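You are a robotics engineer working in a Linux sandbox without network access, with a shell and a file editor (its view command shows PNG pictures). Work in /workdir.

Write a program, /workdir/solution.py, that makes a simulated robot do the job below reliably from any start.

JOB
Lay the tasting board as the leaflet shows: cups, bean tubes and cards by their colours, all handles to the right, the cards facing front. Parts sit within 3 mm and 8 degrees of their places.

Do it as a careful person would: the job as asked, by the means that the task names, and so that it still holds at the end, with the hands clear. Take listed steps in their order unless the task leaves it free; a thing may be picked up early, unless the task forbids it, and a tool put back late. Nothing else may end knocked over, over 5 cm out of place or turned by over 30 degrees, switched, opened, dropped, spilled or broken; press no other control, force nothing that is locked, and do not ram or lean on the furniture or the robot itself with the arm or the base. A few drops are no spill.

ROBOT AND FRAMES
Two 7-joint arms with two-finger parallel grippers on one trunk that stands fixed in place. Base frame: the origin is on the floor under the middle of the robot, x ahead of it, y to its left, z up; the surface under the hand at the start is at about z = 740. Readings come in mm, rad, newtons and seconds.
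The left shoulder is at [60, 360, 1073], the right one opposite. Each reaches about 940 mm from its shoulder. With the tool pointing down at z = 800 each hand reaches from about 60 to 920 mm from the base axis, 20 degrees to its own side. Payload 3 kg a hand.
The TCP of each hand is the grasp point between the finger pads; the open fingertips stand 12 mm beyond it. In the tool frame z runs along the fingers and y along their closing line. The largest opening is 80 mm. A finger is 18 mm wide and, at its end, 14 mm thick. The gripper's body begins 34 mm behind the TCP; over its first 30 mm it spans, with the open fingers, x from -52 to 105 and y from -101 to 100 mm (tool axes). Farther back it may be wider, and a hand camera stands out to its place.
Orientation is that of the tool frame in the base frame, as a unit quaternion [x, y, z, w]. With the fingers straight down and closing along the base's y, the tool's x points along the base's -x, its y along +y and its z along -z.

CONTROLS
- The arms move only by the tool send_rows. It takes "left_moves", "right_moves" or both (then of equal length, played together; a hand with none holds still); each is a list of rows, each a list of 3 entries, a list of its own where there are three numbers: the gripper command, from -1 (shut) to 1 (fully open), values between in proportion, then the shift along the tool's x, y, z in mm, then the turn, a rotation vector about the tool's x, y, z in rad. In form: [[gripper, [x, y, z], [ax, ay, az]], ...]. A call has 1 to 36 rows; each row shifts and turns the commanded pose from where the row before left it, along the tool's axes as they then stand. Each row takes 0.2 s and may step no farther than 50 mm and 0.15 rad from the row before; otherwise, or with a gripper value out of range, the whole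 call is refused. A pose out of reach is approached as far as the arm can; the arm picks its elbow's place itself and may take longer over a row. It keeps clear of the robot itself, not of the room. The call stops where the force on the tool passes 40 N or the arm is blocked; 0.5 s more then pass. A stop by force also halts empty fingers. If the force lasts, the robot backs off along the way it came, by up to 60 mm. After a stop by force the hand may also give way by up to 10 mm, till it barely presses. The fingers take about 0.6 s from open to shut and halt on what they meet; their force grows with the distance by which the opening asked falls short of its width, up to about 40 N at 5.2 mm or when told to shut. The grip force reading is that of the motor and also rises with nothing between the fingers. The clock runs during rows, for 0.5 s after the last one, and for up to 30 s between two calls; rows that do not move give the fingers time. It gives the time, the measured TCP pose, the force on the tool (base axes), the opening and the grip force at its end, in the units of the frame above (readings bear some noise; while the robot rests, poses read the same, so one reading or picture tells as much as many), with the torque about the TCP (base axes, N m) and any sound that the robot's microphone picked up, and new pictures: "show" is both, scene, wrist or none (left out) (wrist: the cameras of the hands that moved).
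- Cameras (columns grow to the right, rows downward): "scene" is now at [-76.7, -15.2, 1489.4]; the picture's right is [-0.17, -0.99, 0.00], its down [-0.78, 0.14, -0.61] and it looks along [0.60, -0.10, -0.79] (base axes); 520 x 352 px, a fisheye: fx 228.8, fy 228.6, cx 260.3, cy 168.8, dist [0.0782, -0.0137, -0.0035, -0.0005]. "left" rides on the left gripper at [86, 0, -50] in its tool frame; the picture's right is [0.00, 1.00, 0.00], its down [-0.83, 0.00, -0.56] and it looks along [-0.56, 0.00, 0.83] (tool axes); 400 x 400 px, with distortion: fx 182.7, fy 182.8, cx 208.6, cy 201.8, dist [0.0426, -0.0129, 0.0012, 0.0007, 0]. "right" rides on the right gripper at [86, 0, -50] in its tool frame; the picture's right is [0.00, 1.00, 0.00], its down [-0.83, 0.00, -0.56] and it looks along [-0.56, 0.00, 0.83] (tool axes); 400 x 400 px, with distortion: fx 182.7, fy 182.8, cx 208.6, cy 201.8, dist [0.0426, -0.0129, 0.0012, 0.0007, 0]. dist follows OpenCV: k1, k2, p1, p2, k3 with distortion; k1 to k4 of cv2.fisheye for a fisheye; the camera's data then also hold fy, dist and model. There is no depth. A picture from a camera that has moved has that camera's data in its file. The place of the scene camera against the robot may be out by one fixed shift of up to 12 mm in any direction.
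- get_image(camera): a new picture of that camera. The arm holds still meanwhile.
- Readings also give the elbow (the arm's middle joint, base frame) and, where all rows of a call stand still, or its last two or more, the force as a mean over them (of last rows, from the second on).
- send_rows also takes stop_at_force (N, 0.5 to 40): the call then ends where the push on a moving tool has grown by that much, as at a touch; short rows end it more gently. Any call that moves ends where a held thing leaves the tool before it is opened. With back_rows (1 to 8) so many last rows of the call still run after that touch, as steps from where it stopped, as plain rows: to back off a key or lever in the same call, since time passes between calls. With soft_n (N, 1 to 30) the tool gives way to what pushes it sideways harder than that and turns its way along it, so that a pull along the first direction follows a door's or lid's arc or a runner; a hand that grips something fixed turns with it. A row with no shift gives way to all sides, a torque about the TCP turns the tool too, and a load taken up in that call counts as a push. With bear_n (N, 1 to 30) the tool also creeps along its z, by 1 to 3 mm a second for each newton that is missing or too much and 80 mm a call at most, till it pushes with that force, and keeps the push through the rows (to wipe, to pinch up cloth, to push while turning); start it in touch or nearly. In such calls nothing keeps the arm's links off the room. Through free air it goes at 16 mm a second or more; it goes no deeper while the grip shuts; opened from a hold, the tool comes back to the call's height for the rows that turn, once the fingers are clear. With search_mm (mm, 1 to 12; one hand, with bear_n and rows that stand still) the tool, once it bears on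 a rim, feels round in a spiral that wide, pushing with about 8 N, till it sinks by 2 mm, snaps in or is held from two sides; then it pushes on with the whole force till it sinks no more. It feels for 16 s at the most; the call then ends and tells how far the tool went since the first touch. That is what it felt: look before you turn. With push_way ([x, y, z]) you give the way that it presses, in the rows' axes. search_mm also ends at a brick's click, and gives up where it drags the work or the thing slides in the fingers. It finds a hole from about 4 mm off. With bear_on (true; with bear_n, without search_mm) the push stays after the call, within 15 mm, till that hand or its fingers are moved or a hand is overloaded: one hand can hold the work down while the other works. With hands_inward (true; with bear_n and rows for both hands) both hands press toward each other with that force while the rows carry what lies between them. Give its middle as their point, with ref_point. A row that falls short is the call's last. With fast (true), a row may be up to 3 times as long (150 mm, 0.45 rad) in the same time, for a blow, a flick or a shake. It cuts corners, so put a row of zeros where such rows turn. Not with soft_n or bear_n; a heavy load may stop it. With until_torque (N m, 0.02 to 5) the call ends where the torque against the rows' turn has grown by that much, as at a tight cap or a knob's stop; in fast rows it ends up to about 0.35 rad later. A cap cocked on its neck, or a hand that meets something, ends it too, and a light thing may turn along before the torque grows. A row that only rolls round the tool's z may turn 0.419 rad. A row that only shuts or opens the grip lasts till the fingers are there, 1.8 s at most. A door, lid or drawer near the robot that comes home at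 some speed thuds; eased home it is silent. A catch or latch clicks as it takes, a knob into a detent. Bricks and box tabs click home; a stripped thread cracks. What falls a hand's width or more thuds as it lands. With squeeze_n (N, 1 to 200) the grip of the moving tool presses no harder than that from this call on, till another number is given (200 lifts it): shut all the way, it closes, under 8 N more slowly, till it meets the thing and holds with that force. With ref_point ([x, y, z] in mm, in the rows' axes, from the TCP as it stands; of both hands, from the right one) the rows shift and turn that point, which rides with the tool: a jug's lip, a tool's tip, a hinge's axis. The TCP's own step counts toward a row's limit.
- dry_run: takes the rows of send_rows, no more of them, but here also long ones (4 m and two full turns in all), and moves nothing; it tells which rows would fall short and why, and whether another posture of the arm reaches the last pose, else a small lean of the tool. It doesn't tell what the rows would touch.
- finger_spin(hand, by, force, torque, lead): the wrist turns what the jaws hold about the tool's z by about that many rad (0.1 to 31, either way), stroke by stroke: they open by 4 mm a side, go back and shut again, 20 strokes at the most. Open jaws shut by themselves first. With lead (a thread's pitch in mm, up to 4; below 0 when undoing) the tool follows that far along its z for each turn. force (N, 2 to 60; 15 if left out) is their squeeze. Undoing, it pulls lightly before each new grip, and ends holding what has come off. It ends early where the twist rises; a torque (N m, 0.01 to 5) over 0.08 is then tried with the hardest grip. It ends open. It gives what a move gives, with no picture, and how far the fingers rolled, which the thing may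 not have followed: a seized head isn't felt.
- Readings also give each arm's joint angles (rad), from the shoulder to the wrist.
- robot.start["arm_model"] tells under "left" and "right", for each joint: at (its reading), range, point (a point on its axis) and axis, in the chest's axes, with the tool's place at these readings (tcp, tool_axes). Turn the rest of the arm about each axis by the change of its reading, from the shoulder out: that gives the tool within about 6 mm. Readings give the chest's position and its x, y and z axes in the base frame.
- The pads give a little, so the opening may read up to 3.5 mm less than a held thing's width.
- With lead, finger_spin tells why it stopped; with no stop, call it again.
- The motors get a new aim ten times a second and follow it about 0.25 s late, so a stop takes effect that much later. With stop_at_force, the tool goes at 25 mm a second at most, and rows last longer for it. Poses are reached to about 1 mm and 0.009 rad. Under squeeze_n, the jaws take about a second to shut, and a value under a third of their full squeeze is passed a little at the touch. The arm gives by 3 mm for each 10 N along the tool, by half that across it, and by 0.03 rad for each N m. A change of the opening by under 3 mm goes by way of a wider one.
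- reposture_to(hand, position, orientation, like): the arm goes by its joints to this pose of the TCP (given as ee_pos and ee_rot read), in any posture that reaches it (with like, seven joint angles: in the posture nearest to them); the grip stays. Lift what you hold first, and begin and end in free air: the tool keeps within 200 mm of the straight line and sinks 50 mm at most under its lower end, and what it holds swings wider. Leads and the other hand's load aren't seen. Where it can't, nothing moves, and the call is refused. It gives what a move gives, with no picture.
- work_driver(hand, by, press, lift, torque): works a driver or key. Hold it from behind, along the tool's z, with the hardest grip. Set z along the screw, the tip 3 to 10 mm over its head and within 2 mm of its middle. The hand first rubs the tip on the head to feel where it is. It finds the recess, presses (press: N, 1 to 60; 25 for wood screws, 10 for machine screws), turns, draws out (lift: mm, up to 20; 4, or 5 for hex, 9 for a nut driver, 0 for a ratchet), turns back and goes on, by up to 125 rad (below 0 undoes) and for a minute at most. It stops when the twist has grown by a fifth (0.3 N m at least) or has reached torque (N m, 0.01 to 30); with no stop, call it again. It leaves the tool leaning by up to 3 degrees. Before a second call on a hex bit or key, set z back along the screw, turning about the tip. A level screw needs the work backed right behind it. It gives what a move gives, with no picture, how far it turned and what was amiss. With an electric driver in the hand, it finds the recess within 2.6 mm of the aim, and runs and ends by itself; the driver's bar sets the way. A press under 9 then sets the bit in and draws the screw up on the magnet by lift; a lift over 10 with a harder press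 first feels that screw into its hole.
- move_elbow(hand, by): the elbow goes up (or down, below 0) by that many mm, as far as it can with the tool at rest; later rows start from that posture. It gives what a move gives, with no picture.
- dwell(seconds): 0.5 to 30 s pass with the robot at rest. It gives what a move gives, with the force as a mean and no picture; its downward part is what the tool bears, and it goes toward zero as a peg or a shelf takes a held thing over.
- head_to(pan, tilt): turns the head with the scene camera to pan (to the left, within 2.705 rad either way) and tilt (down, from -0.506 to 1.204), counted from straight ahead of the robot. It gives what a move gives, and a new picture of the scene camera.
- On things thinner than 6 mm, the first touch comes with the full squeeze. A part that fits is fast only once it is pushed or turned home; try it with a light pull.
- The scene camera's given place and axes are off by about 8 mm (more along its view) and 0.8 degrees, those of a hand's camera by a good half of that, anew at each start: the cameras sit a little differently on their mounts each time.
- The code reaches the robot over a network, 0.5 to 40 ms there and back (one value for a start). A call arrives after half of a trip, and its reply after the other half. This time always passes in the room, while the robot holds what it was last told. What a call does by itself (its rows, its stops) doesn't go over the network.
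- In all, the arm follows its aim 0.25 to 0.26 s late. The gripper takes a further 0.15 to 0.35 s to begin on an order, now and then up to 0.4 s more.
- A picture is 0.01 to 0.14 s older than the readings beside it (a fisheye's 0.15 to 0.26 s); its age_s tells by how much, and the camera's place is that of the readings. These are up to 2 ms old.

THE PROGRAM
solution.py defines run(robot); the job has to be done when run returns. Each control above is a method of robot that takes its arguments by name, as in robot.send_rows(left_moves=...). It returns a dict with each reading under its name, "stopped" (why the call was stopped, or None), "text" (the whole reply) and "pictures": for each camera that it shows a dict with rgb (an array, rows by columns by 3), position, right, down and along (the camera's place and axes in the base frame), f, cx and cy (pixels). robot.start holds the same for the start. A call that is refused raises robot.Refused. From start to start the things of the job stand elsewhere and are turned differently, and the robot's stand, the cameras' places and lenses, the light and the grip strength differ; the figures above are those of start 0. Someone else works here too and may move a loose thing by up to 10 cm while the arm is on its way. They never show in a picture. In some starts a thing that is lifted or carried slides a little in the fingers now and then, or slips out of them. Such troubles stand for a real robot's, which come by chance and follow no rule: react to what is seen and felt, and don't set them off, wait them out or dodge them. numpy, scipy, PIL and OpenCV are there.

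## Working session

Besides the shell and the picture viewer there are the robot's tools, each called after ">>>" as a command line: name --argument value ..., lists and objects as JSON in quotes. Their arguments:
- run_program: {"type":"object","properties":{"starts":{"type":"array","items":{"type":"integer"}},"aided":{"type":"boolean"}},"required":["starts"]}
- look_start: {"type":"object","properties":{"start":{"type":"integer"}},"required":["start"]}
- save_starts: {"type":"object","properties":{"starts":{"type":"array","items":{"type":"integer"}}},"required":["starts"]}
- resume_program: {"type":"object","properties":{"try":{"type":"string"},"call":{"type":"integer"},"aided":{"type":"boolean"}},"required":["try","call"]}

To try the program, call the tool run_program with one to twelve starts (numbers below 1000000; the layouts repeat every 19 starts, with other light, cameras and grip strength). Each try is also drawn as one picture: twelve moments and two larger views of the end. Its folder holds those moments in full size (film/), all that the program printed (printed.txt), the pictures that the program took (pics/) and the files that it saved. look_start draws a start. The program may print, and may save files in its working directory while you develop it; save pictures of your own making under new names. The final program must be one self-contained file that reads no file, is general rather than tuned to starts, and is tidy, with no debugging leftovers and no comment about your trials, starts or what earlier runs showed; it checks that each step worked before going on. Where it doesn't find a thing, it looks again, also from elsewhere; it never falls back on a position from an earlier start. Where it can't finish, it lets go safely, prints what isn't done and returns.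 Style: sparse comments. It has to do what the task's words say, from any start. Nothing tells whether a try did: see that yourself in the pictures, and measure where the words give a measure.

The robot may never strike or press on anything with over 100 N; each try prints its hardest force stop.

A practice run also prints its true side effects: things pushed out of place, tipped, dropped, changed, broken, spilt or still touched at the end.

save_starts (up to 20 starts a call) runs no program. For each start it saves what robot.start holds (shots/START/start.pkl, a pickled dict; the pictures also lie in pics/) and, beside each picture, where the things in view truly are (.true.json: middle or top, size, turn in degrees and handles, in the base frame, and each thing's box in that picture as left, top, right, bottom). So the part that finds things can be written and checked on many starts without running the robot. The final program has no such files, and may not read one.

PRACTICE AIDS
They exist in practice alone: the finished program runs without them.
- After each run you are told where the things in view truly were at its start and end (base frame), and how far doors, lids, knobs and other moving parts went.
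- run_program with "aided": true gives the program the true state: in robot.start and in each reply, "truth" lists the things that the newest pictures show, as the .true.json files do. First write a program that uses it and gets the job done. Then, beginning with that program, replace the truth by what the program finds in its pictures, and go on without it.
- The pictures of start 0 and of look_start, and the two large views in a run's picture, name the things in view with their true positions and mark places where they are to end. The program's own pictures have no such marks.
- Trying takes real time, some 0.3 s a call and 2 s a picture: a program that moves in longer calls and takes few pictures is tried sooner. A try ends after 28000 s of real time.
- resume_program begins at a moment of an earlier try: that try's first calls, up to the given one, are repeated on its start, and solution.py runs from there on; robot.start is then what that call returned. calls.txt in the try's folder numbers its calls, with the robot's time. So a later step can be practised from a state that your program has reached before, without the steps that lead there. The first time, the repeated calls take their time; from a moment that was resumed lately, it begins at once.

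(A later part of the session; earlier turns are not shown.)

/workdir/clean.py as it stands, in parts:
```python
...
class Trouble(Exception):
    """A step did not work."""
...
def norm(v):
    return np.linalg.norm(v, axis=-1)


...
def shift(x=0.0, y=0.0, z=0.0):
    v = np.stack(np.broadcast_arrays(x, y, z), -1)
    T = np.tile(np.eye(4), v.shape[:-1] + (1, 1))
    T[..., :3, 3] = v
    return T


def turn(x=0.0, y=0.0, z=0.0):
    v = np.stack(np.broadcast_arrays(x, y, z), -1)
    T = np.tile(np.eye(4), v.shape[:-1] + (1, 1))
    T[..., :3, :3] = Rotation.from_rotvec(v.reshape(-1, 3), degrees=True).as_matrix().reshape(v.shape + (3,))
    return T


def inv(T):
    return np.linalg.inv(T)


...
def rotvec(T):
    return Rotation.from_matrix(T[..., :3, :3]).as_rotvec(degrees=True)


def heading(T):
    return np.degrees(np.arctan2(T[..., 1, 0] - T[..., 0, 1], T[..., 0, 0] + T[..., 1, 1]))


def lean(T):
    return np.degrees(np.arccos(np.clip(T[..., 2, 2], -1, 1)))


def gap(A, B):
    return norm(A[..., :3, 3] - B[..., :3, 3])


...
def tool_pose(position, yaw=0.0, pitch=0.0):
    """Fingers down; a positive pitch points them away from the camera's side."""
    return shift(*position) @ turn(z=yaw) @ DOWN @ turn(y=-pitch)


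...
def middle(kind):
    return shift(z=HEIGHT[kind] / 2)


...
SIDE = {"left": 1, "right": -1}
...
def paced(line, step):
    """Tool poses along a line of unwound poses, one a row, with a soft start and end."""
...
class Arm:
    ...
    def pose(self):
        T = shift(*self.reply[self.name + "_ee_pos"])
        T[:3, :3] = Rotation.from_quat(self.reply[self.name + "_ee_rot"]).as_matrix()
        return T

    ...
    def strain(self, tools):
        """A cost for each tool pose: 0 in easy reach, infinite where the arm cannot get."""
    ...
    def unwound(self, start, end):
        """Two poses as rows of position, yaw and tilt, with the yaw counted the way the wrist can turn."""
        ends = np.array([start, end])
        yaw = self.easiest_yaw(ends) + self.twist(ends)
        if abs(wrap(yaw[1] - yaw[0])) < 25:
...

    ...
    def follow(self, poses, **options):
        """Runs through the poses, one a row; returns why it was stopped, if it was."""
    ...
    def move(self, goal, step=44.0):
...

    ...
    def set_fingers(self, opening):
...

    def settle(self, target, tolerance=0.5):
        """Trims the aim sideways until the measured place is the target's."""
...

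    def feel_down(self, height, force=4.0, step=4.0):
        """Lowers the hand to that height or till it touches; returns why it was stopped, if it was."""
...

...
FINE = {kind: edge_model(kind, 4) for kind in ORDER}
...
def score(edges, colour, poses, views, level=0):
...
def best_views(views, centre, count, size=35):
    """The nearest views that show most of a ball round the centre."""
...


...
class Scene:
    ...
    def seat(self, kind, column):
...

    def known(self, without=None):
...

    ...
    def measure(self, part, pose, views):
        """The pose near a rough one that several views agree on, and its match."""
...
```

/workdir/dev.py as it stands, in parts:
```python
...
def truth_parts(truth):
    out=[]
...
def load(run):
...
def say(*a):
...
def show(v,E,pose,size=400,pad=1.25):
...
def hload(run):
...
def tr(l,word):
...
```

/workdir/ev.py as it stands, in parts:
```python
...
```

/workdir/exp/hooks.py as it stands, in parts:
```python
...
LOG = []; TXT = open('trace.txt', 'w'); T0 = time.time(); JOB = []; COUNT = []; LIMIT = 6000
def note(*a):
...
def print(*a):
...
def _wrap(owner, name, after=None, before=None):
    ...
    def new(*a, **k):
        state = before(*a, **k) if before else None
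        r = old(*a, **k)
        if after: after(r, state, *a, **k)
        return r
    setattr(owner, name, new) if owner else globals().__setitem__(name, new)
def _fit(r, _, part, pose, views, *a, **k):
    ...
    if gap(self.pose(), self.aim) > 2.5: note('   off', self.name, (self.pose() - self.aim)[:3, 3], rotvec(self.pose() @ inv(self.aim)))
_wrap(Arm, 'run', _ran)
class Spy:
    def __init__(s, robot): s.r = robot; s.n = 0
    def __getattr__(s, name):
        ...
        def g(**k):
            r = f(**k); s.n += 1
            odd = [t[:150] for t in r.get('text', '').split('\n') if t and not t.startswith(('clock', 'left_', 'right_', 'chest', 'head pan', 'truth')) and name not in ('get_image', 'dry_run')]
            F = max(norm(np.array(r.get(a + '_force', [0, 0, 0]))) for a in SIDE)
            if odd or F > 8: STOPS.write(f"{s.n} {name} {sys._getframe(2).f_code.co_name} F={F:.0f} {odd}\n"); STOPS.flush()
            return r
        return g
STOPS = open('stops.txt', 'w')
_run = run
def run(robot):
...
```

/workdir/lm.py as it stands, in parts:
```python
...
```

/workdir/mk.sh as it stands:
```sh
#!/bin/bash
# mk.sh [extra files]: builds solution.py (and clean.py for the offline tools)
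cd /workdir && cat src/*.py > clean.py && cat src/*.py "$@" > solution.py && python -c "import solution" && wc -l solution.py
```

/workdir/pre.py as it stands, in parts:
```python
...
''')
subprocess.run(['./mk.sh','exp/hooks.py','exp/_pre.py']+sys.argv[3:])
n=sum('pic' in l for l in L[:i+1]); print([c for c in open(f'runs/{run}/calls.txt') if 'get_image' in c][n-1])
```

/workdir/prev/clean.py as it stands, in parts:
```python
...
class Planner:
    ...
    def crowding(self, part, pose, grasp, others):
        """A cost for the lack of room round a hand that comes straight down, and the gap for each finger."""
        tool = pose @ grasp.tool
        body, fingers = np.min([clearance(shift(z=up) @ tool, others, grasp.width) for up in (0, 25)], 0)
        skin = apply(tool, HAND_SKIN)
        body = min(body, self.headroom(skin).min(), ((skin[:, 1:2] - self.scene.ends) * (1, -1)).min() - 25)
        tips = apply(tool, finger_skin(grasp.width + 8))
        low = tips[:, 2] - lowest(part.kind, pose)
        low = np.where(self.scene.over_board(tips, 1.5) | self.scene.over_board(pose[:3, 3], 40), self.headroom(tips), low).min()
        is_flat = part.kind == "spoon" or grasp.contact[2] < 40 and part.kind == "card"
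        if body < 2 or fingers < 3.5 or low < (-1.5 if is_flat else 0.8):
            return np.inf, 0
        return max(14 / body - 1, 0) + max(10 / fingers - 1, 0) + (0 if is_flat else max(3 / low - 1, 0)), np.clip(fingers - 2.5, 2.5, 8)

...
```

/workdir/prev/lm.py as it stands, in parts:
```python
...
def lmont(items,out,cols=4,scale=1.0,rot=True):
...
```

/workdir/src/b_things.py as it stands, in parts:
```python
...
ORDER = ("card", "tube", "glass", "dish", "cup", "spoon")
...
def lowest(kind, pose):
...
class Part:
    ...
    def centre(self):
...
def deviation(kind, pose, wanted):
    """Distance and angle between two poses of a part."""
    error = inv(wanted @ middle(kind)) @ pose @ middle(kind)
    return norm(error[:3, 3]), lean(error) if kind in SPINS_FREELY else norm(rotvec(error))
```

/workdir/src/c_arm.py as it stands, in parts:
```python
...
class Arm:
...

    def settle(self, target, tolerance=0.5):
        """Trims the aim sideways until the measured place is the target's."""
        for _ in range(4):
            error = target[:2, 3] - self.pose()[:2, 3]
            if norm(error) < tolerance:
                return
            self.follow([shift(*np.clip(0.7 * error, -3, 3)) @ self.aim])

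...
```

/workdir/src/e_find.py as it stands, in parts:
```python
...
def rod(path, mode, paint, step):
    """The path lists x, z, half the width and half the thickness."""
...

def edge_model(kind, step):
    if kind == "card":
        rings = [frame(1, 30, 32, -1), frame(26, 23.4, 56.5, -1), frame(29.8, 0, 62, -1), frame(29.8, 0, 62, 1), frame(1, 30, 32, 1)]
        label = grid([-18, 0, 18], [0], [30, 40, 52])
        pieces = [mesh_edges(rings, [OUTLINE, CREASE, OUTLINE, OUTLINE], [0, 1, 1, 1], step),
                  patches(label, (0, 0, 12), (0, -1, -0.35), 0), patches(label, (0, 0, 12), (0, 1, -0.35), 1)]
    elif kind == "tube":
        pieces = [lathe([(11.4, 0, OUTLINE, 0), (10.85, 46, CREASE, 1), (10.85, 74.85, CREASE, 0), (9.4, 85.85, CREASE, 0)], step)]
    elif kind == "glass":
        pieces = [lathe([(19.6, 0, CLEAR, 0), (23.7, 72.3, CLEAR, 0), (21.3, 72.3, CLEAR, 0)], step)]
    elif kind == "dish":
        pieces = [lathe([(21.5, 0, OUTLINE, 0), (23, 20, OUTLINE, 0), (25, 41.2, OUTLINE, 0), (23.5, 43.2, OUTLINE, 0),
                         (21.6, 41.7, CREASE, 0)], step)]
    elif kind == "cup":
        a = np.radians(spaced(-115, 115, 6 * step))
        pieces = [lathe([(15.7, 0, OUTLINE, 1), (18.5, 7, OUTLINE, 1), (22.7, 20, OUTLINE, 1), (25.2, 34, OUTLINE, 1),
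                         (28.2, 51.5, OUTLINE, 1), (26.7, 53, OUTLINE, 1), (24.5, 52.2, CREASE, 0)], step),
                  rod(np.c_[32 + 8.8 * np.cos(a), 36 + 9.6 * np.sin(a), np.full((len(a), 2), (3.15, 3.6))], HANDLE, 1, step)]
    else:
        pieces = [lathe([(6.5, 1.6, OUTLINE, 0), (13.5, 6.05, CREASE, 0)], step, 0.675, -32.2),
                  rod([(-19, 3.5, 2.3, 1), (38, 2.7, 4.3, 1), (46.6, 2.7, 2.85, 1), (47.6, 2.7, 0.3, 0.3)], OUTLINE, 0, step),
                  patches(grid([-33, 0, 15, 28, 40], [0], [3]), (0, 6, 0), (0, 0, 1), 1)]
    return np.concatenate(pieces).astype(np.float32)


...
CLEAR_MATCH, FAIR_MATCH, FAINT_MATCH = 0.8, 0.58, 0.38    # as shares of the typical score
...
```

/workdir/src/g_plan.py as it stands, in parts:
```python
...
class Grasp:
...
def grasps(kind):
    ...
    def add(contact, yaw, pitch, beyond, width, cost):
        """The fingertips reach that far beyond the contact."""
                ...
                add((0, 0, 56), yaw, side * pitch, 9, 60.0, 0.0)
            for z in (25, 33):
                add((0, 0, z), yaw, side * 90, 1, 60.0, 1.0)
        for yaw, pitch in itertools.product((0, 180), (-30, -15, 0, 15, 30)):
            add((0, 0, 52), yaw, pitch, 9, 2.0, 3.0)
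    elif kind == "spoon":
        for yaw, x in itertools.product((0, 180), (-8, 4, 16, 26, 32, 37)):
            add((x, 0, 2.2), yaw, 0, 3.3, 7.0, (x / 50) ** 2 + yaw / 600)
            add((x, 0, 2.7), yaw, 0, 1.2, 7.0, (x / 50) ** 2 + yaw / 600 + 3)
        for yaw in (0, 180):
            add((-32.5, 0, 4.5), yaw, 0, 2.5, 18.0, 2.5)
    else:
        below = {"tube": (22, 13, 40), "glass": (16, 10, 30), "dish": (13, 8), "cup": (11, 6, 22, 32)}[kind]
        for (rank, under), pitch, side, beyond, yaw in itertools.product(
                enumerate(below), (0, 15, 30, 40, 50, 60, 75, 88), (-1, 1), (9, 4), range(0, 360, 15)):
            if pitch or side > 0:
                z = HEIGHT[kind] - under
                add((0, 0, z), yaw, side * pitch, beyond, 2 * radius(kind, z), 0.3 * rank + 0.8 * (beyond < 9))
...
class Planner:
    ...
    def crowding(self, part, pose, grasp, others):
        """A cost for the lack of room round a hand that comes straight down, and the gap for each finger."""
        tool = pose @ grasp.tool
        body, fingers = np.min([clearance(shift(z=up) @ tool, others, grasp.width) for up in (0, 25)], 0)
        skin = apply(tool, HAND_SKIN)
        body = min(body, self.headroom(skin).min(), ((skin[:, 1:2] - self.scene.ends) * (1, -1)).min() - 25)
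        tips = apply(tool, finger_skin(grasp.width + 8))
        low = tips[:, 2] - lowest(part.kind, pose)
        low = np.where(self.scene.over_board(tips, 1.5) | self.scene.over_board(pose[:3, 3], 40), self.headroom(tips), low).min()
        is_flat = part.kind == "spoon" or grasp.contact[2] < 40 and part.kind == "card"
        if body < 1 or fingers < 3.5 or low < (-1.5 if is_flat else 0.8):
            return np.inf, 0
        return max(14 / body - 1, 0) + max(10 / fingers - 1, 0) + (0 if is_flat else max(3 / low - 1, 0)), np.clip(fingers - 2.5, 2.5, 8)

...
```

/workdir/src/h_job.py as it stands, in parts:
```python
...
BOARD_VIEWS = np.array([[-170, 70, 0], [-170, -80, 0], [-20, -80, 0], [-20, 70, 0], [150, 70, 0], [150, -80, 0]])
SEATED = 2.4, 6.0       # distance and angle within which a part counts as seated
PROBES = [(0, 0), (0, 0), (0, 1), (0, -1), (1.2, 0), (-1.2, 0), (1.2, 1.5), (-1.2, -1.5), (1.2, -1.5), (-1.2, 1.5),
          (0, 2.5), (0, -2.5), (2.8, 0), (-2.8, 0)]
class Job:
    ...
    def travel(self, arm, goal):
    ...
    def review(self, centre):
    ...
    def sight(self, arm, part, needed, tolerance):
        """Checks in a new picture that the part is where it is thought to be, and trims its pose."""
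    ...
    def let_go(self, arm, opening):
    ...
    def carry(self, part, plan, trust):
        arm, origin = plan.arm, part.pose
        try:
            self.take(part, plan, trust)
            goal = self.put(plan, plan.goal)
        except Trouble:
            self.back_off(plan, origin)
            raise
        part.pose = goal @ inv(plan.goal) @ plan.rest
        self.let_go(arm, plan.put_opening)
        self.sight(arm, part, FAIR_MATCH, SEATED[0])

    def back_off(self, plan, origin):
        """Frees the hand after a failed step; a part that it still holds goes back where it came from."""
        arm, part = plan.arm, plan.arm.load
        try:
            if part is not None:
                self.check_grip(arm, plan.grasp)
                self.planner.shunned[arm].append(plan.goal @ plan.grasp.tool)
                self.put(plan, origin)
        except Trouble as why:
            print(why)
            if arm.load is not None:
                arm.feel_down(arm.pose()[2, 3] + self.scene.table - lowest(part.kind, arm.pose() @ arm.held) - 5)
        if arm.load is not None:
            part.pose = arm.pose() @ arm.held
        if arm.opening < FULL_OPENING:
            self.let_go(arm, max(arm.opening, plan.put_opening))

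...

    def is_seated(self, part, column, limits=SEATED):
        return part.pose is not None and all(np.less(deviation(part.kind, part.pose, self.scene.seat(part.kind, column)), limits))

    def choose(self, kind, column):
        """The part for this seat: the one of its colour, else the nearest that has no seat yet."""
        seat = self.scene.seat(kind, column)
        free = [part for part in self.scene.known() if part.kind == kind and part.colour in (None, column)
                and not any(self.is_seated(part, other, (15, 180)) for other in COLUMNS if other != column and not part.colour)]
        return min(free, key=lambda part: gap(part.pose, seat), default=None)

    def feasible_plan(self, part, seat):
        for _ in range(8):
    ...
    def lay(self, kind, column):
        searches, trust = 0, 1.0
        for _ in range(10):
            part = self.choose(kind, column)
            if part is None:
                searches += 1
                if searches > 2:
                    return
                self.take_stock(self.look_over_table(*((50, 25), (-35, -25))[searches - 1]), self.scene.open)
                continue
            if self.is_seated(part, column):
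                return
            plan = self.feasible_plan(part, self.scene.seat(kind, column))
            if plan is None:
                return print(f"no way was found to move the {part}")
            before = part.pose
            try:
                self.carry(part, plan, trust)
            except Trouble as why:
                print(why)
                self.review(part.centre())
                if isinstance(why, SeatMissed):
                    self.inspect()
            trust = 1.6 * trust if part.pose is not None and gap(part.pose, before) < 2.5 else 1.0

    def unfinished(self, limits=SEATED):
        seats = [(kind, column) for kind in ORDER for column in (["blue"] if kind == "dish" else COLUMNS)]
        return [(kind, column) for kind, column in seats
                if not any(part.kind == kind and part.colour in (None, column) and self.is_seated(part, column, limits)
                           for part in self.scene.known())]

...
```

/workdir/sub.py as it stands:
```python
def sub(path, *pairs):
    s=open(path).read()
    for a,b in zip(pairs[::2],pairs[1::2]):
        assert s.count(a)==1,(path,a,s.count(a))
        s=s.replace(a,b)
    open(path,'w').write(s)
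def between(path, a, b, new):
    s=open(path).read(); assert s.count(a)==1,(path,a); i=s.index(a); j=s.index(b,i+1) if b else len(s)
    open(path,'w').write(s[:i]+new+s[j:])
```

```bash
cd /workdir && export OMP_NUM_THREADS=1 && cat > t_q.py <<'E'
from dev import *
for run in sorted(glob.glob('runs/018*')+glob.glob('runs/020*')+glob.glob('runs/022*')):
    run=run[5:]; L=pickle.load(open(f'runs/{run}/log.pkl','rb'))
    I=[i for i,l in enumerate(L) if l['tag']=='inspect'][:6]
    if not I: continue
    tp={p.colour:p for i in I for p in truth_parts(L[i]['truth']) if p.kind=='card'}
    sc=Scene(); sc.board=L[I[-1]]['board']; nxt=L[min(I[-1]+1,len(L)-1)]
    w=[]
    for k,c,T in nxt['parts']:
        if k=='card' and c in tp:
            s=sc.seat(k,c); w.append(f"{c[0]}: true y {(inv(s)@tp[c].pose)[1,3]:.1f} t{tp[c].tilt} mine y {(inv(s)@T@middle(k))[1,3]:.1f} t{rotvec(inv(s)@T)[0]:.1f} |")
    say(run,'re' if nxt is not L[I[-1]] else '--',*w)
E
python t_q.py
```

```text
018_start12 -- r: true y -0.3 t0 mine y 0.1 t1.0 | g: true y -1.0 t0 mine y -0.3 t0.0 | b: true y -0.6 t0 mine y 0.9 t0.0 |
018_start17 -- r: true y 0.4 t0 mine y -0.6 t0.0 | g: true y -0.3 t0 mine y -0.6 t0.0 | b: true y -0.9 t0 mine y -0.6 t0.0 |
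018_start22 -- r: true y 0.6 t0 mine y -0.3 t0.0 | g: true y 0.0 t0 mine y -0.0 t0.0 | b: true y 0.4 t0 mine y -0.4 t0.0 |
018_start9 re r: true y 1.0 t0 mine y 0.6 t0.4 | g: true y -2.0 t6 mine y -2.8 t5.7 | b: true y -1.9 t6 mine y -3.3 t5.4 |
020_start19 re r: true y -1.9 t0 mine y -0.4 t0.4 | g: true y -3.2 t6 mine y -4.0 t3.8 | b: true y -1.5 t0 mine y -0.3 t0.3 |
020_start20 -- r: true y 0.2 t0 mine y -0.3 t0.0 | g: true y 0.4 t0 mine y -0.7 t0.0 | b: true y 0.6 t0 mine y -0.8 t0.0 |
020_start21 -- r: true y -0.2 t0 mine y -0.3 t0.0 | g: true y -0.3 t0 mine y -0.3 t0.0 | b: true y 0.5 t0 mine y -0.4 t0.0 |
020_start23 re r: true y -0.3 t0 mine y -0.0 t-0.1 | g: true y 1.4 t6 mine y 2.4 t-5.4 | b: true y -0.8 t0 mine y 0.1 t-0.3 |
020_start24 re r: true y 0.6 t0 mine y -0.4 t0.1 | g: true y 0.6 t0 mine y -0.2 t0.2 | b: true y 0.6 t0 mine y -0.2 t0.0 |
020_start26 -- r: true y 0.8 t0 mine y -0.2 t-0.2 | g: true y 0.8 t0 mine y -0.2 t-0.2 | b: true y 0.8 t0 mine y -1.5 t2.7 |
022_start19 re r: true y 1.1 t6 mine y 2.3 t-5.6 | g: true y -0.2 t0 mine y 0.3 t0.2 | b: true y -1.5 t0 mine y -0.6 t-0.0 |
```

```bash
cd /workdir && export OMP_NUM_THREADS=1 && python - <<'E'
from sub import *
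between('exp/hooks.py',"            odd = [t[:150]","            return r\n        return g",'''            lines = r.get('text', '').split('\\n'); so = [t for t in lines if t.startswith('stops so far')]
            if so and so != s.so:
                s.so = so; note('!!FORCE', s.n, name, sys._getframe(2).f_code.co_name, sys._getframe(3).f_code.co_name, so, r.get('stopped'), [(r[a + '_ee_pos'], r[a + '_force']) for a in SIDE])
''')
sub('exp/hooks.py',"s.n = 0","s.n = 0; s.so = None","STOPS = open('stops.txt', 'w')\n","")
sub('src/g_plan.py','''            add((x, 0, 2.7), yaw, 0, 1.2, 7.0, (x / 50) ** 2 + yaw / 600 + 3)
''','',"if body < 1 or","if body < 2 or")
sub('src/b_things.py','''    """Distance and angle between two poses of a part."""
    error = inv(wanted @ middle(kind)) @ pose @ middle(kind)
''','''    """Distance and angle between two poses of a part; a card is taken at its slot, in which it may lean."""
    point = shift(z=7) if kind == "card" else middle(kind)
    error = inv(wanted @ point) @ pose @ point
''')
sub('src/e_find.py' if 'def edge_model' in open('src/e_find.py').read() else 'src/d_view.py','''0.675, -32.2),
                  rod([(-19, 3.5, 2.3, 1), (38, 2.7, 4.3, 1), (46.6, 2.7, 2.85, 1), (47.6, 2.7, 0.3, 0.3)]''','''0.675, -32.9),
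                  rod([(-19.7, 3.5, 2.3, 1), (37.3, 2.7, 4.3, 1), (45.9, 2.7, 2.85, 1), (46.9, 2.7, 0.3, 0.3)]''')
sub('src/h_job.py','''SEATED = 2.4, 6.0       # distance and angle within which a part counts as seated
''','''# The distance and angle within which a part counts as seated.
SEATED = {kind: (2.4, 6.0) for kind in ORDER} | {"card": (2.6, 7.7), "spoon": (1.9, 4.0)}
''',"self.sight(arm, part, FAIR_MATCH, SEATED[0])","self.sight(arm, part, FAIR_MATCH, SEATED[part.kind][0])",
'''    def is_seated(self, part, column, limits=SEATED):
        return part.pose is not None and all(np.less(deviation(part.kind, part.pose, self.scene.seat(part.kind, column)), limits))
''','''    def is_seated(self, part, column, limits=None):
        return all(np.less(deviation(part.kind, part.pose, self.scene.seat(part.kind, column)), limits or SEATED[part.kind]))
''',"def unfinished(self, limits=SEATED)","def unfinished(self, limits=None)",
'''    def back_off(self''','''    def nudge(self, part, seat):
        """Slides a spoon along its groove, where it cannot be gripped, under the shut fingertips."""
        tool = part.pose @ tool_pose((2, 0, 16), 90)
        arm = min(self.arms, key=lambda a: a.strain(tool))
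        self.travel(arm, shift(z=70) @ tool)
        arm.set_fingers(0)
        try:
            arm.move(shift(z=10) @ tool, step=20)
            arm.settle(tool)
            arm.feel_down(tool[2, 3] - 3, step=2)
            if abs(arm.pose()[2, 3] - tool[2, 3]) < 4:
                goal = seat @ inv(part.pose) @ arm.pose()
                goal[2, 3] = arm.aim[2, 3]
                arm.follow(paced(arm.unwound(arm.aim, goal), 1.0), bear_n=4)
        finally:
            self.let_go(arm, 0)
        self.review(part.centre())

    def back_off(self''',
'''            plan = self.feasible_plan(part, self.scene.seat(kind, column))
''','''            seat = self.scene.seat(kind, column)
            if kind == "spoon" and self.is_seated(part, column, (7, 9)) and lowest(kind, part.pose) < seat[2, 3] + 1.5 and lean(part.pose) < 2:
                self.nudge(part, seat)
                continue
            plan = self.feasible_plan(part, seat)
''')
sub('exp/hooks.py',"_wrap(Arm, 'run', _ran)","_wrap(Arm, 'run', _ran)\n_wrap(Job, 'nudge', None, lambda self, part, seat: note('== nudge', (inv(seat) @ part.pose)[:3, 3], heading(inv(seat) @ part.pose)))")
E
cat > exp/m1.py <<'E'
def mischief(self):
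    sc=self.scene; p=[p for p in sc.known() if p.kind=='spoon' and p.pose[1,3]>0][0]; seat=sc.seat('spoon','red')
    self.review(p.centre())
    for off in ((0,0,0),(-2.5,-1,0),(2,1,2),(0,0,0),(0,0,0)):
        self.nudge(p, seat@shift(*off[:2])@turn(z=off[2])); note('== got', off, (inv(seat)@p.pose)[:3,3], heading(inv(seat)@p.pose), [t['centre'] for t in LOG[-1]['truth'] if 'spoon' in t['name']][:1])
    raise Trouble('end')
E
python pre.py 020_start19 123 exp/m1.py
```

```text
1704 solution.py
460 684.6 s get_image
```

>>> resume_program --try "020_start19" --call 458 --aided true

```text
start 19: the program ran to its end; ended at 849 s after 123 calls; force stops 0; side effects: none; picture: runs/024_start19/film.png
truly, at the start (base frame, mm): tasting board middle [592.0, -52.0, 752.0], turned -89.0 degrees; red origin card middle [590.0, -316.0, 779.0], turned -90.0 degrees; red bean tube middle [700.0, -395.0, 791.0], turned -90.0 degrees; small water glass middle [622.0, 220.0, 784.0], turned 174.0 degrees; red tasting cup middle [683.0, 353.0, 774.0], turned 35.0 degrees; tasting spoon middle [477.0, -454.0, 759.0], turned 0.0 degrees; green origin card middle [710.0, -316.0, 779.0], turned -90.0 degrees; green bean tube middle [490.0, -395.0, 791.0], turned -90.0 degrees; small water glass middle [698.0, 259.0, 784.0], turned -35.0 degrees; green tasting cup middle [471.0, 371.0, 774.0], turned -108.0 degrees; tasting spoon middle [595.0, -454.0, 759.0], turned 0.0 degrees; blue origin card middle [470.0, -316.0, 779.0], turned -90.0 degrees; blue bean tube middle [595.0, -395.0, 791.0], turned -90.0 degrees; small water glass middle [436.0, 152.0, 776.0], turned -162.0 degrees; blue tasting cup middle [571.0, 368.0, 774.0], turned -58.0 degrees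; tasting spoon middle [713.0, -454.0, 759.0], turned 0.0 degrees
truly, at the end (base frame, mm): tasting board middle [592.0, -52.0, 752.0], turned -89.0 degrees; red origin card middle [674.0, 85.0, 781.0], turned -89.0 degrees; red bean tube middle [620.0, 56.0, 789.0], turned -45.0 degrees; small water glass middle [619.0, 107.0, 790.0], turned 161.0 degrees; red tasting cup middle [552.0, 80.0, 780.0], turned -91.0 degrees; tasting spoon middle [503.0, 82.0, 764.0], turned -89.0 degrees; green origin card middle [674.0, -22.0, 781.0], turned -90.0 degrees; green bean tube middle [623.0, -52.0, 789.0], turned -60.0 degrees; small water glass middle [622.0, -110.0, 790.0], turned -65.0 degrees; green tasting cup middle [554.0, -27.0, 780.0], turned -89.0 degrees; tasting spoon middle [595.0, -454.0, 759.0], turned 0.0 degrees; blue origin card middle [674.0, -131.0, 781.0], turned -89.0 degrees; blue bean tube middle [623.0, -160.0, 789.0], turned -59.0 degrees; small water glass middle [621.0, -3.0, 790.0], turned -176.0 degrees; blue tasting cup middle [554.0, -135.0, 780.0], turned -89.0 degrees; tasting spoon middle [713.0, -454.0, 759.0], turned 0.0 degrees
Gave up: end
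Not done: spoon of the green column, spoon of the blue column
```

```bash
cd /workdir && grep -E "^(==|!!|   down)" runs/024_start19/trace.txt | cut -c1-200
```

```text
!!FORCE 1 send_rows run new ['stops so far: 1, the hardest at 40 N'] None [([339.4, 399.3, 1329.6], [0.0, 0.3, 0.2]), ([380.8, -420.3, 1093.0], [-0.4, -1.3, 0.0])]
== nudge [1.4, 1.1, 0.0] 1.4
   down 2.0 [0.2, -0.4] stop
== got (0, 0, 0) [0.9, 1.1, 0.0] 0.3 [[504.0, 82.0, 764.0]]
== nudge [3.4, 2.1, 0.0] 0.3
   down 1.9 [0.3, 0.3] stop
== got (-2.5, -1, 0) [-0.6, -0.2, 0.0] 0.4 [[503.0, 84.0, 764.0]]
== nudge [-2.7, -1.2, 0.0] -1.6
   down 2.0 [0.6, 0.1] stop
== got (2, 1, 2) [1.2, 0.4, 0.0] 1.4 [[504.0, 81.0, 764.0]]
== nudge [1.2, 0.4, 0.0] 1.4
   down 2.0 [0.5, -0.5] stop
== got (0, 0, 0) [1.0, 0.5, 0.0] 0.9 [[503.0, 82.0, 764.0]]
== nudge [1.0, 0.5, 0.0] 0.9
   down 1.9 [0.9, 0.5] stop
== got (0, 0, 0) [0.6, -0.2, 0.0] 0.2 [[503.0, 82.0, 764.0]]
!! Gave up: end
!! Not done: spoon of the green column, spoon of the blue column
```

```bash
cd /workdir && export OMP_NUM_THREADS=1 && python - <<'E'
from sub import *
sub('src/c_arm.py',"def settle(self, target, tolerance=0.5):","def settle(self, target, tolerance=0.5, **options):","self.follow([shift(*np.clip(0.7 * error, -3, 3)) @ self.aim])","self.follow([shift(*np.clip(0.7 * error, -3, 3)) @ self.aim], **options)")
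sub('src/h_job.py',"1.0), bear_n=4)\n","1.0), bear_n=4)\n                arm.settle(goal, 0.4, bear_n=4)\n")
E
./mk.sh exp/hooks.py; rm -rf runs/*/pics
```

```text
1685 solution.py
```

>>> run_program --starts '[40,42,27,29,30,32]' --aided true

```text
start 40: the program ran to its end; ended at 766 s after 472 calls; force stops 1, the hardest at 40 N; side effects: none; picture: runs/025_start40/film.png
truly, at the start (base frame, mm): tasting board middle [469.0, -44.0, 752.0], turned -91.0 degrees; red origin card middle [482.0, -323.0, 779.0], turned -86.0 degrees; red bean tube middle [597.0, -395.0, 791.0], turned -86.0 degrees; small water glass middle [335.0, 265.0, 784.0], turned 37.0 degrees; red tasting cup middle [551.0, 365.0, 774.0], turned -70.0 degrees; tasting spoon middle [378.0, -468.0, 759.0], turned 4.0 degrees; green origin card middle [602.0, -315.0, 779.0], turned -86.0 degrees; green bean tube middle [387.0, -408.0, 791.0], turned -86.0 degrees; small water glass middle [521.0, 272.0, 784.0], turned 177.0 degrees; green tasting cup middle [361.0, 365.0, 774.0], turned -105.0 degrees; tasting spoon middle [496.0, -460.0, 759.0], turned 4.0 degrees; blue origin card middle [362.0, -330.0, 779.0], turned -86.0 degrees; blue bean tube middle [492.0, -401.0, 791.0], turned -86.0 degrees; small water glass middle [316.0, 94.0, 776.0], turned -80.0 degrees; blue tasting cup middle [461.0, 366.0, 774.0], turned -55.0 degrees; tasting spoon middle [614.0, -453.0, 759.0], turned 4.0 degrees
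truly, at the end (base frame, mm): tasting board middle [469.0, -44.0, 752.0], turned -91.0 degrees; red origin card middle [554.0, 90.0, 781.0], turned -91.0 degrees; red bean tube middle [501.0, 64.0, 789.0], turned -43.0 degrees; small water glass middle [499.0, -103.0, 790.0], turned -40.0 degrees; red tasting cup middle [434.0, 90.0, 780.0], turned -91.0 degrees; tasting spoon middle [385.0, 93.0, 764.0], turned -90.0 degrees; green origin card middle [551.0, -17.0, 781.0], turned -92.0 degrees; green bean tube middle [498.0, -44.0, 789.0], turned -42.0 degrees; small water glass middle [502.0, 113.0, 790.0], turned 161.0 degrees; green tasting cup middle [431.0, -18.0, 780.0], turned -91.0 degrees; tasting spoon middle [383.0, -15.0, 764.0], turned -91.0 degrees; blue origin card middle [549.0, -125.0, 781.0], turned -91.0 degrees; blue bean tube middle [497.0, -153.0, 789.0], turned -58.0 degrees; small water glass middle [500.0, 6.0, 790.0], turned -81.0 degrees; blue tasting cup middle [430.0, -126.0, 780.0], turned -90.0 degrees; tasting spoon middle [382.0, -122.0, 764.0], turned -92.0 degrees
the green cup may not be where it should be
The board is laid.

start 42: the program ran to its end; ended at 837 s after 543 calls; force stops 1, the hardest at 40 N; side effects: none; picture: runs/025_start42/film.png
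truly, at the start (base frame, mm): tasting board middle [458.0, -84.0, 752.0], turned -90.0 degrees; red origin card middle [445.0, -347.0, 779.0], turned -88.0 degrees; red bean tube middle [557.0, -423.0, 791.0], turned -88.0 degrees; small water glass middle [499.0, 202.0, 784.0], turned 148.0 degrees; red tasting cup middle [510.0, 294.0, 774.0], turned -70.0 degrees; tasting spoon middle [335.0, -488.0, 759.0], turned 2.0 degrees; green origin card middle [565.0, -343.0, 779.0], turned -88.0 degrees; green bean tube middle [347.0, -428.0, 791.0], turned -88.0 degrees; small water glass middle [297.0, 100.0, 776.0], turned -108.0 degrees; green tasting cup middle [332.0, 278.0, 774.0], turned -94.0 degrees; tasting spoon middle [453.0, -484.0, 759.0], turned 2.0 degrees; blue origin card middle [325.0, -350.0, 779.0], turned -88.0 degrees; blue bean tube middle [452.0, -425.0, 791.0], turned -88.0 degrees; small water glass middle [292.0, -92.0, 776.0], turned 84.0 degrees; blue tasting cup middle [420.0, 295.0, 774.0], turned -55.0 degrees; tasting spoon middle [571.0, -481.0, 759.0], turned 2.0 degrees
truly, at the end (base frame, mm): tasting board middle [458.0, -84.0, 752.0], turned -90.0 degrees; red origin card middle [539.0, 52.0, 781.0], turned -90.0 degrees; red bean tube middle [487.0, 24.0, 789.0], turned -43.0 degrees; small water glass middle [487.0, 74.0, 790.0], turned 133.0 degrees; red tasting cup middle [419.0, 49.0, 780.0], turned -89.0 degrees; tasting spoon middle [369.0, 52.0, 764.0], turned -89.0 degrees; green origin card middle [539.0, -55.0, 781.0], turned -90.0 degrees; green bean tube middle [487.0, -84.0, 789.0], turned -43.0 degrees; small water glass middle [489.0, -141.0, 790.0], turned -152.0 degrees; green tasting cup middle [420.0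, -59.0, 780.0], turned -90.0 degrees; tasting spoon middle [371.0, -56.0, 764.0], turned -89.0 degrees; blue origin card middle [540.0, -164.0, 781.0], turned -90.0 degrees; blue bean tube middle [489.0, -191.0, 789.0], turned -58.0 degrees; small water glass middle [488.0, -34.0, 790.0], turned 71.0 degrees; blue tasting cup middle [421.0, -167.0, 780.0], turned -90.0 degrees; tasting spoon middle [372.0, -164.0, 764.0], turned -89.0 degrees
The board is laid.

start 27: the program ran to its end; ended at 1390 s after 905 calls; force stops 0; side effects: none; picture: runs/025_start27/film.png
truly, at the start (base frame, mm): tasting board middle [494.0, -56.0, 752.0], turned -90.0 degrees; red origin card middle [490.0, -316.0, 779.0], turned -90.0 degrees; red bean tube middle [580.0, -412.0, 791.0], turned -126.0 degrees; small water glass middle [408.0, 230.0, 784.0], turned -35.0 degrees; red tasting cup middle [546.0, 353.0, 774.0], turned -68.0 degrees; green origin card middle [610.0, -316.0, 779.0], turned -90.0 degrees; green bean tube middle [390.0, -395.0, 791.0], turned -90.0 degrees; small water glass middle [337.0, -90.0, 776.0], turned 173.0 degrees; green tasting cup middle [357.0, 344.0, 774.0], turned -103.0 degrees; tasting spoon middle [495.0, -454.0, 759.0], turned 0.0 degrees; blue origin card middle [370.0, -316.0, 779.0], turned -90.0 degrees; blue bean tube middle [495.0, -395.0, 791.0], turned -90.0 degrees; small water glass middle [719.0, 216.0, 776.0], turned -127.0 degrees; blue tasting cup middle [456.0, 350.0, 774.0], turned -53.0 degrees; tasting spoon middle [613.0, -454.0, 759.0], turned 0.0 degrees; sugar cube pot middle [609.0, 253.0, 769.0], turned -88.0 degrees
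truly, at the end (base frame, mm): tasting board middle [494.0, -56.0, 752.0], turned -90.0 degrees; red origin card middle [576.0, 81.0, 781.0], turned -91.0 degrees; red bean tube middle [522.0, -298.0, 759.0], turned -147.0 degrees; small water glass middle [524.0, 102.0, 790.0], turned -50.0 degrees; red tasting cup middle [457.0, 78.0, 780.0], turned -90.0 degrees; tasting spoon middle [408.0, 81.0, 764.0], turned -90.0 degrees; green origin card middle [576.0, -27.0, 781.0], turned -90.0 degrees; green bean tube middle [524.0, -56.0, 789.0], turned -45.0 degrees; small water glass middle [524.0, -6.0, 790.0], turned 173.0 degrees; green tasting cup middle [456.0, -30.0, 780.0], turned -90.0 degrees; tasting spoon middle [408.0, -26.0, 764.0], turned -90.0 degrees; blue origin card middle [575.0, -135.0, 781.0], turned -90.0 degrees; blue bean tube middle [523.0, -164.0, 789.0], turned -60.0 degrees; small water glass middle [525.0, -114.0, 790.0], turned -158.0 degrees; blue tasting cup middle [456.0, -138.0, 780.0], turned -90.0 degrees; tasting spoon middle [408.0, -137.0, 764.0], turned -90.0 degrees
the right hand holds nothing
the right arm stopped: stopped in row 15 (right hand): the held thing left the tool; the commanded pose is now
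something is in the way at the red tube
dev guard

start 29: the program ran to its end; ended at 858 s after 535 calls; force stops 0; side effects: none; picture: runs/025_start29/film.png
truly, at the start (base frame, mm): tasting board middle [610.0, -40.0, 752.0], turned -90.0 degrees; red origin card middle [599.0, -322.0, 779.0], turned -89.0 degrees; red bean tube middle [711.0, -399.0, 791.0], turned -89.0 degrees; small water glass middle [485.0, 206.0, 784.0], turned 15.0 degrees; red tasting cup middle [660.0, 336.0, 774.0], turned -73.0 degrees; tasting spoon middle [490.0, -463.0, 759.0], turned 1.0 degrees; green origin card middle [719.0, -319.0, 779.0], turned -89.0 degrees; green bean tube middle [501.0, -404.0, 791.0], turned -89.0 degrees; small water glass middle [427.0, -10.0, 776.0], turned 26.0 degrees; green tasting cup middle [471.0, 347.0, 774.0], turned -108.0 degrees; tasting spoon middle [608.0, -460.0, 759.0], turned 1.0 degrees; blue origin card middle [479.0, -325.0, 779.0], turned -89.0 degrees; blue bean tube middle [606.0, -401.0, 791.0], turned -89.0 degrees; small water glass middle [631.0, 236.0, 784.0], turned -93.0 degrees; blue tasting cup middle [570.0, 343.0, 774.0], turned -58.0 degrees; tasting spoon middle [726.0, -457.0, 759.0], turned 1.0 degrees
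truly, at the end (base frame, mm): tasting board middle [610.0, -40.0, 752.0], turned -90.0 degrees; red origin card middle [692.0, 97.0, 781.0], turned -90.0 degrees; red bean tube middle [639.0, 69.0, 789.0], turned -43.0 degrees; small water glass middle [640.0, -98.0, 790.0], turned 0.0 degrees; red tasting cup middle [572.0, 93.0, 780.0], turned -90.0 degrees; tasting spoon middle [523.0, 95.0, 764.0], turned -90.0 degrees; green origin card middle [692.0, -12.0, 781.0], turned -90.0 degrees; green bean tube middle [640.0, -40.0, 789.0], turned -59.0 degrees; small water glass middle [641.0, 10.0, 790.0], turned 41.0 degrees; green tasting cup middle [572.0, -15.0, 780.0], turned -90.0 degrees; tasting spoon middle [522.0, -13.0, 764.0], turned -90.0 degrees; blue origin card middle [692.0, -120.0, 781.0], turned -90.0 degrees; blue bean tube middle [640.0, -148.0, 789.0], turned -58.0 degrees; small water glass middle [640.0, 117.0, 790.0], turned -108.0 degrees; blue tasting cup middle [572.0, -123.0, 780.0], turned -89.0 degrees; tasting spoon middle [522.0, -120.0, 764.0], turned -90.0 degrees
The board is laid.

start 30: the program ran to its end; ended at 1300 s after 876 calls; force stops 0; side effects: none; picture: runs/025_start30/film.png
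truly, at the start (base frame, mm): tasting board middle [664.0, -95.0, 752.0], turned -91.0 degrees; red origin card middle [630.0, -361.0, 779.0], turned -92.0 degrees; red bean tube middle [738.0, -443.0, 791.0], turned -92.0 degrees; small water glass middle [534.0, 392.0, 776.0], turned 161.0 degrees; red tasting cup middle [709.0, 282.0, 774.0], turned -69.0 degrees; tasting spoon middle [513.0, -496.0, 759.0], turned -2.0 degrees; green origin card middle [750.0, -364.0, 779.0], turned -92.0 degrees; green bean tube middle [528.0, -437.0, 791.0], turned -92.0 degrees; small water glass middle [812.0, 211.0, 784.0], turned 39.0 degrees; green tasting cup middle [520.0, 277.0, 774.0], turned -104.0 degrees; tasting spoon middle [631.0, -499.0, 759.0], turned -2.0 degrees; blue origin card middle [510.0, -358.0, 779.0], turned -92.0 degrees; blue bean tube middle [633.0, -440.0, 791.0], turned -92.0 degrees; small water glass middle [722.0, 154.0, 784.0], turned -8.0 degrees; blue tasting cup middle [619.0, 281.0, 774.0], turned -54.0 degrees; tasting spoon middle [749.0, -502.0, 759.0], turned -2.0 degrees
truly, at the end (base frame, mm): tasting board middle [664.0, -95.0, 752.0], turned -91.0 degrees; red origin card middle [748.0, 39.0, 781.0], turned -91.0 degrees; red bean tube middle [697.0, 12.0, 789.0], turned -48.0 degrees; small water glass middle [694.0, -154.0, 790.0], turned 116.0 degrees; red tasting cup middle [628.0, 39.0, 780.0], turned -92.0 degrees; tasting spoon middle [579.0, 43.0, 764.0], turned -90.0 degrees; green origin card middle [744.0, -68.0, 781.0], turned -91.0 degrees; green bean tube middle [694.0, -95.0, 789.0], turned -63.0 degrees; small water glass middle [696.0, -46.0, 790.0], turned 8.0 degrees; green tasting cup middle [627.0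, -69.0, 780.0], turned -91.0 degrees; tasting spoon middle [578.0, -66.0, 764.0], turned -92.0 degrees; blue origin card middle [745.0, -177.0, 781.0], turned -91.0 degrees; blue bean tube middle [693.0, -203.0, 789.0], turned -63.0 degrees; small water glass middle [697.0, 62.0, 790.0], turned -24.0 degrees; blue tasting cup middle [625.0, -177.0, 780.0], turned -91.0 degrees; tasting spoon middle [575.0, -173.0, 764.0], turned -92.0 degrees
the dish may not be where it should be
the dish may not be where it should be
the dish may not be where it should be
dev guard

start 32: the program ran to its end; ended at 802 s after 510 calls; force stops 0; side effects: none; picture: runs/025_start32/film.png
truly, at the start (base frame, mm): tasting board middle [530.0, 118.0, 752.0], turned 98.0 degrees; red origin card middle [475.0, -164.0, 779.0], turned -93.0 degrees; red bean tube middle [581.0, -248.0, 791.0], turned -93.0 degrees; small water glass middle [334.0, 236.0, 776.0], turned -109.0 degrees; red tasting cup middle [560.0, 494.0, 774.0], turned -70.0 degrees; tasting spoon middle [356.0, -297.0, 759.0], turned -3.0 degrees; green origin card middle [595.0, -169.0, 779.0], turned -93.0 degrees; green bean tube middle [371.0, -238.0, 791.0], turned -93.0 degrees; small water glass middle [719.0, 493.0, 776.0], turned -139.0 degrees; green tasting cup middle [371.0, 494.0, 774.0], turned -105.0 degrees; tasting spoon middle [474.0, -302.0, 759.0], turned -3.0 degrees; blue origin card middle [355.0, -159.0, 779.0], turned -93.0 degrees; blue bean tube middle [476.0, -243.0, 791.0], turned -93.0 degrees; small water glass middle [343.0, 76.0, 776.0], turned 118.0 degrees; blue tasting cup middle [470.0, 495.0, 774.0], turned -55.0 degrees; tasting spoon middle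 [591.0, -307.0, 759.0], turned -3.0 degrees
truly, at the end (base frame, mm): tasting board middle [530.0, 118.0, 752.0], turned 98.0 degrees; red origin card middle [467.0, -27.0, 781.0], turned 97.0 degrees; red bean tube middle [515.0, 7.0, 789.0], turned -70.0 degrees; small water glass middle [507.0, 64.0, 790.0], turned -116.0 degrees; red tasting cup middle [586.0, -9.0, 780.0], turned 98.0 degrees; tasting spoon middle [356.0, -297.0, 759.0], turned -3.0 degrees; green origin card middle [452.0, 80.0, 781.0], turned 98.0 degrees; green bean tube middle [501.0, 113.0, 789.0], turned -70.0 degrees; small water glass middle [493.0, 172.0, 790.0], turned -177.0 degrees; green tasting cup middle [572.0, 98.0, 780.0], turned 97.0 degrees; tasting spoon middle [474.0, -302.0, 759.0], turned -3.0 degrees; blue origin card middle [435.0, 187.0, 781.0], turned 98.0 degrees; blue bean tube middle [486.0, 220.0, 789.0], turned -55.0 degrees; small water glass middle [522.0, -43.0, 790.0], turned 126.0 degrees; blue tasting cup middle [557.0, 205.0, 780.0], turned 97.0 degrees; tasting spoon middle [620.0, 102.0, 764.0], turned 98.0 degrees
the blue card may not be where it should be
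no way was found to move the spoon
the spoon may not be where it should be
Not done: spoon of the red column, spoon of the blue column
```

```bash
cd /workdir; export OMP_NUM_THREADS=1; rm -rf runs/*/pics; python ev.py runs/025_*; grep -E "^(!!|== nudge|real)" runs/025_*/trace.txt | cut -c10-260
```

```text
025_start27 15 ca1.0 ca1.0 ca1.4 tu351.3t90 tu0.0 tu1.0 gl0.1 gl0.0 gl1.0 di1.0 cu1.8 cu1.5 cu1.5 sp2.3 sp1.4
025_start29 15 ca1.0 ca0.0 ca0.0 tu1.4 tu0.0 tu0.0 gl0.0 gl1.0 gl1.0 cu0.5 cu0.5 cu0.5 sp1.1 sp1.5 sp1.0
025_start30 15 ca0.7 ca2.6t6 ca0.7 tu1.1 tu0.6 tu1.1 gl1.2 gl1.2 gl0.4 cu0.9 cu1.0 cu0.9 sp0.7 sp0.8 sp0.7
025_start32 16 ca0.7 ca0.7 ca3.2t6 tu0.5 tu1.3 tu1.1 gl0.5 gl0.6 gl1.0 di1.1 cu1.1 cu1.2 cu0.8 sp403.1/101 sp0.4 sp337.2/101
025_start40 15 ca0.2 ca1.0 ca0.8 tu0.8 tu1.2 tu0.5 gl1.3 gl0.6 gl0.7 cu0.7 cu0.9 cu0.9 sp0.9 sp1.0 sp1.8
025_start42 15 ca1.0 ca0.7 ca1.2 tu0.3 tu1.0 tu0.7 gl0.7 gl0.8 gl0.6 cu1.0 cu1.0 cu0.9 sp1.1 sp1.0 sp1.0
start27/trace.txt:!! the right hand holds nothing
start27/trace.txt:!! the right arm stopped: stopped in row 15 (right hand): the held thing left the tool; the commanded pose is now the measured one
start27/trace.txt:!! something is in the way at the red tube
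start27/trace.txt:!! something is in the way at the red tube
start27/trace.txt:!! something is in the way at the red tube
start27/trace.txt:!! something is in the way at the red tube
start27/trace.txt:!! something is in the way at the red tube
start27/trace.txt:!! something is in the way at the red tube
start27/trace.txt:!! something is in the way at the red tube
start27/trace.txt:!! something is in the way at the red tube
start27/trace.txt:!! something is in the way at the red tube
start27/trace.txt:!! the spoon may not be where it should be
start27/trace.txt:!! something is in the way at the red tube
start27/trace.txt:!! something is in the way at the red tube
start27/trace.txt:!! something is in the way at the red tube
start27/trace.txt:!! something is in the way at the red tube
start27/trace.txt:!! something is in the way at the red tube
start27/trace.txt:!! something is in the way at the red tube
start27/trace.txt:!! something is in the way at the red tube
start27/trace.txt:!! something is in the way at the red tube
start27/trace.txt:!! something is in the way at the red tube
start27/trace.txt:real 1320
start29/trace.txt:!! The board is laid.
start29/trace.txt:real 935
start30/trace.txt:!! the dish may not be where it should be
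start30/trace.txt:!! the dish may not be where it should be
start30/trace.txt:!! the dish may not be where it should be
start30/trace.txt:!! the dish may not be where it should be
start30/trace.txt:!! the dish may not be where it should be
start30/trace.txt:!! the dish may not be where it should be
start30/trace.txt:!! the right hand holds nothing
start30/trace.txt:!! the dish may not be where it should be
start30/trace.txt:!! the dish may not be where it should be
start30/trace.txt:!! the right hand holds nothing
start30/trace.txt:!! the spoon may not be where it should be
start30/trace.txt:!! the dish may not be where it should be
start30/trace.txt:!! the dish may not be where it should be
start30/trace.txt:!! the dish may not be where it should be
start30/trace.txt:!! something is in the way at the dish
start30/trace.txt:!! the right hand holds nothing
start30/trace.txt:!! the dish may not be where it should be
start30/trace.txt:!! the dish may not be where it should be
start30/trace.txt:!! something is in the way at the dish
start30/trace.txt:!! the dish may not be where it should be
start30/trace.txt:!! something is in the way at the dish
start30/trace.txt:real 1381
start32/trace.txt:!! the blue card may not be where it should be
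start32/trace.txt:!! no way was found to move the spoon
start32/trace.txt:!! the spoon may not be where it should be
start32/trace.txt:!! no way was found to move the spoon
start32/trace.txt:!! no way was found to move the spoon
start32/trace.txt:!! no way was found to move the spoon
start32/trace.txt:!! no way was found to move the spoon
start32/trace.txt:!! no way was found to move the spoon
start32/trace.txt:!! Not done: spoon of the red column, spoon of the blue column
start32/trace.txt:real 814
start40/trace.txt:!! the green cup may not be where it should be
start40/trace.txt:!!FORCE 373 send_rows feel_down new ['stops so far: 1, the hardest at 40 N'] stopped in row 7 (right hand): the force on the tool passed its limit at 40 N (the readings are from after the stop); the commanded pose is now the measured
start40/trace.txt:!! The board is laid.
start40/trace.txt:real 784
start42/trace.txt:!!FORCE 447 send_rows feel_down new ['stops so far: 1, the hardest at 40 N'] stopped in row 6 (right hand): the force on the tool passed its limit at 40 N (the readings are from after the stop); the commanded pose is now the measured
start42/trace.txt:!! The board is laid.
start42/trace.txt:real 921
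```

```bash
cd /workdir && export OMP_NUM_THREADS=1; grep -E "dish" runs/025_start30/trace.txt | cut -c1-130 | head -24; cat > t_q.py <<'E'
from dev import *
L,arms,sc=hload('025_start30')
print({tuple(t[1]) for l in L if l.get('truth') for t in tr(l,'pot')})
I=[i for i,l in enumerate(L) if l['tag']=='take' and any(k=='dish' and T is not None and gap(T,l['tool'])<160 and norm((T-l['tool'])[:2,3])<40 for k,c,T in l['parts'])]
print(I)
lmont([(f'{i} {L[i]["tag"]}',L[i]['pic']['rgb']) for i in (I[0],I[0]+1,I[0]+3,I[0]+5)],'v/m.png',4,1.0)
E
python t_q.py
```

```text
  search dish [(89, 620, -81, 786, 88), (75, 833, 148, 761, 85), (68, 501, -56, 740, 0), (64, 610, -189, 785, 85), (47, 594, -16, 
== plan 305 dish left contact [0.0, 0.0, 34.0] tilt 31.9 60.0 cost 8.7 seat shun 0 took 0.6 real 615
   sight 81 dish m 31 d [1.4, 0.1]
!! the dish may not be where it should be
  measure 86 dish 43 [623.4, -81.0, 775.5] d [9.2, 9.1]
  search dish [(80, 644, -256, 780, 86), (69, 501, -56, 740, 0), (68, 722, -118, 785, 85), (40, 577, 120, 761, 85)] 7 s
== plan 320 dish right contact [0.0, 0.0, 29.0] tilt 36.0 50.0 cost 2.1 seat shun 0 took 5.8 real 647
   sight 87 dish m 20 d [4.3, 0.4]
!! the dish may not be where it should be
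  measure 92 dish 2 [644.0, -260.5, 781.4] d [5.0, 1.1]
  search dish [(66, 577, -274, 761, 85), (63, 751, -278, 769, 85), (42, 624, -276, 769, 85)] 6 s
  measure 97 dish 57 [577.7, -274.6, 763.0] d [2.3, 2.6]
  measure 102 dish 71 [751.6, -277.6, 761.1] d [6.2, 6.3]
  measure 107 dish 36 [622.4, -274.7, 761.5] d [8.2, 1.6]
== plan 363 dish right contact [0.0, 0.0, 29.0] tilt 48.9 30.0 cost 2.7 seat shun 0 took 0.4 real 697
   sight 108 dish m 75 d [3.0, 1.3]
!! the dish may not be where it should be
  measure 113 dish 70 [752.3, -279.6, 761.5] d [3.1, 6.4]
  search dish [(104, 770, -368, 761, 85), (73, 765, -279, 769, 85), (66, 578, -276, 761, 85), (65, 634, -194, 785, 85)] 6 s
== plan 376 dish right contact [0.0, 0.0, 34.0] tilt 25.2 60.0 cost 8.3 seat shun 0 took 3.7 real 722
   sight 114 dish m 34 d [4.1, 0.1]
!! the dish may not be where it should be
  measure 119 dish 113 [772.7, -367.0, 761.5] d [1.7, 3.4]
== plan 389 dish right contact [0.0, 0.0, 29.0] tilt 2.8 2.8 cost 1.1 HALT shun 0 took 1.8 real 736
{(501.0, -56.0, 761.0)}
[81, 87, 108, 114, 120, 141, 152, 153, 164, 170, 176, 177, 219, 225, 231, 237, 243, 244, 250, 256, 262, 268, 274]
```

```bash
cd /workdir && export OMP_NUM_THREADS=1; cat > t_q.py <<'E'
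from dev import *
items=[]
for run in ('025_start30','025_start27','025_start32'):
    L,arms,sc=hload(run)
    V=[l['view'] for l in L if l['tag'] in('find_board','look_over_table')][:30]
    p=[p for l in L[:36] if l.get('truth') for p in truth_parts(l['truth']) if p.kind=='dish'][0]
    T,m=sc.measure(p,p.pose,V); say(run,p.pose[:3,3],T[:3,3],m)
    for v in best_views(V,p.centre(),6): items.append((f'{score(FINE["dish"],None,T[None],[v])[0]/.26:.2f}',show(v,FINE['dish'][::3],T,260,1.6)))
lmont(items,'v/m.png',6,0.62)
E
python t_q.py
```

```text
025_start30 [501.0, -56.0, 740.0] [500.9, -56.2, 740.3] 0.7
025_start27 [609.0, 253.0, 748.0] [609.5, 252.1, 748.3] 1.0
025_start32 [320.0, 320.0, 740.0] [320.6, 320.8, 739.2] 1.0
```

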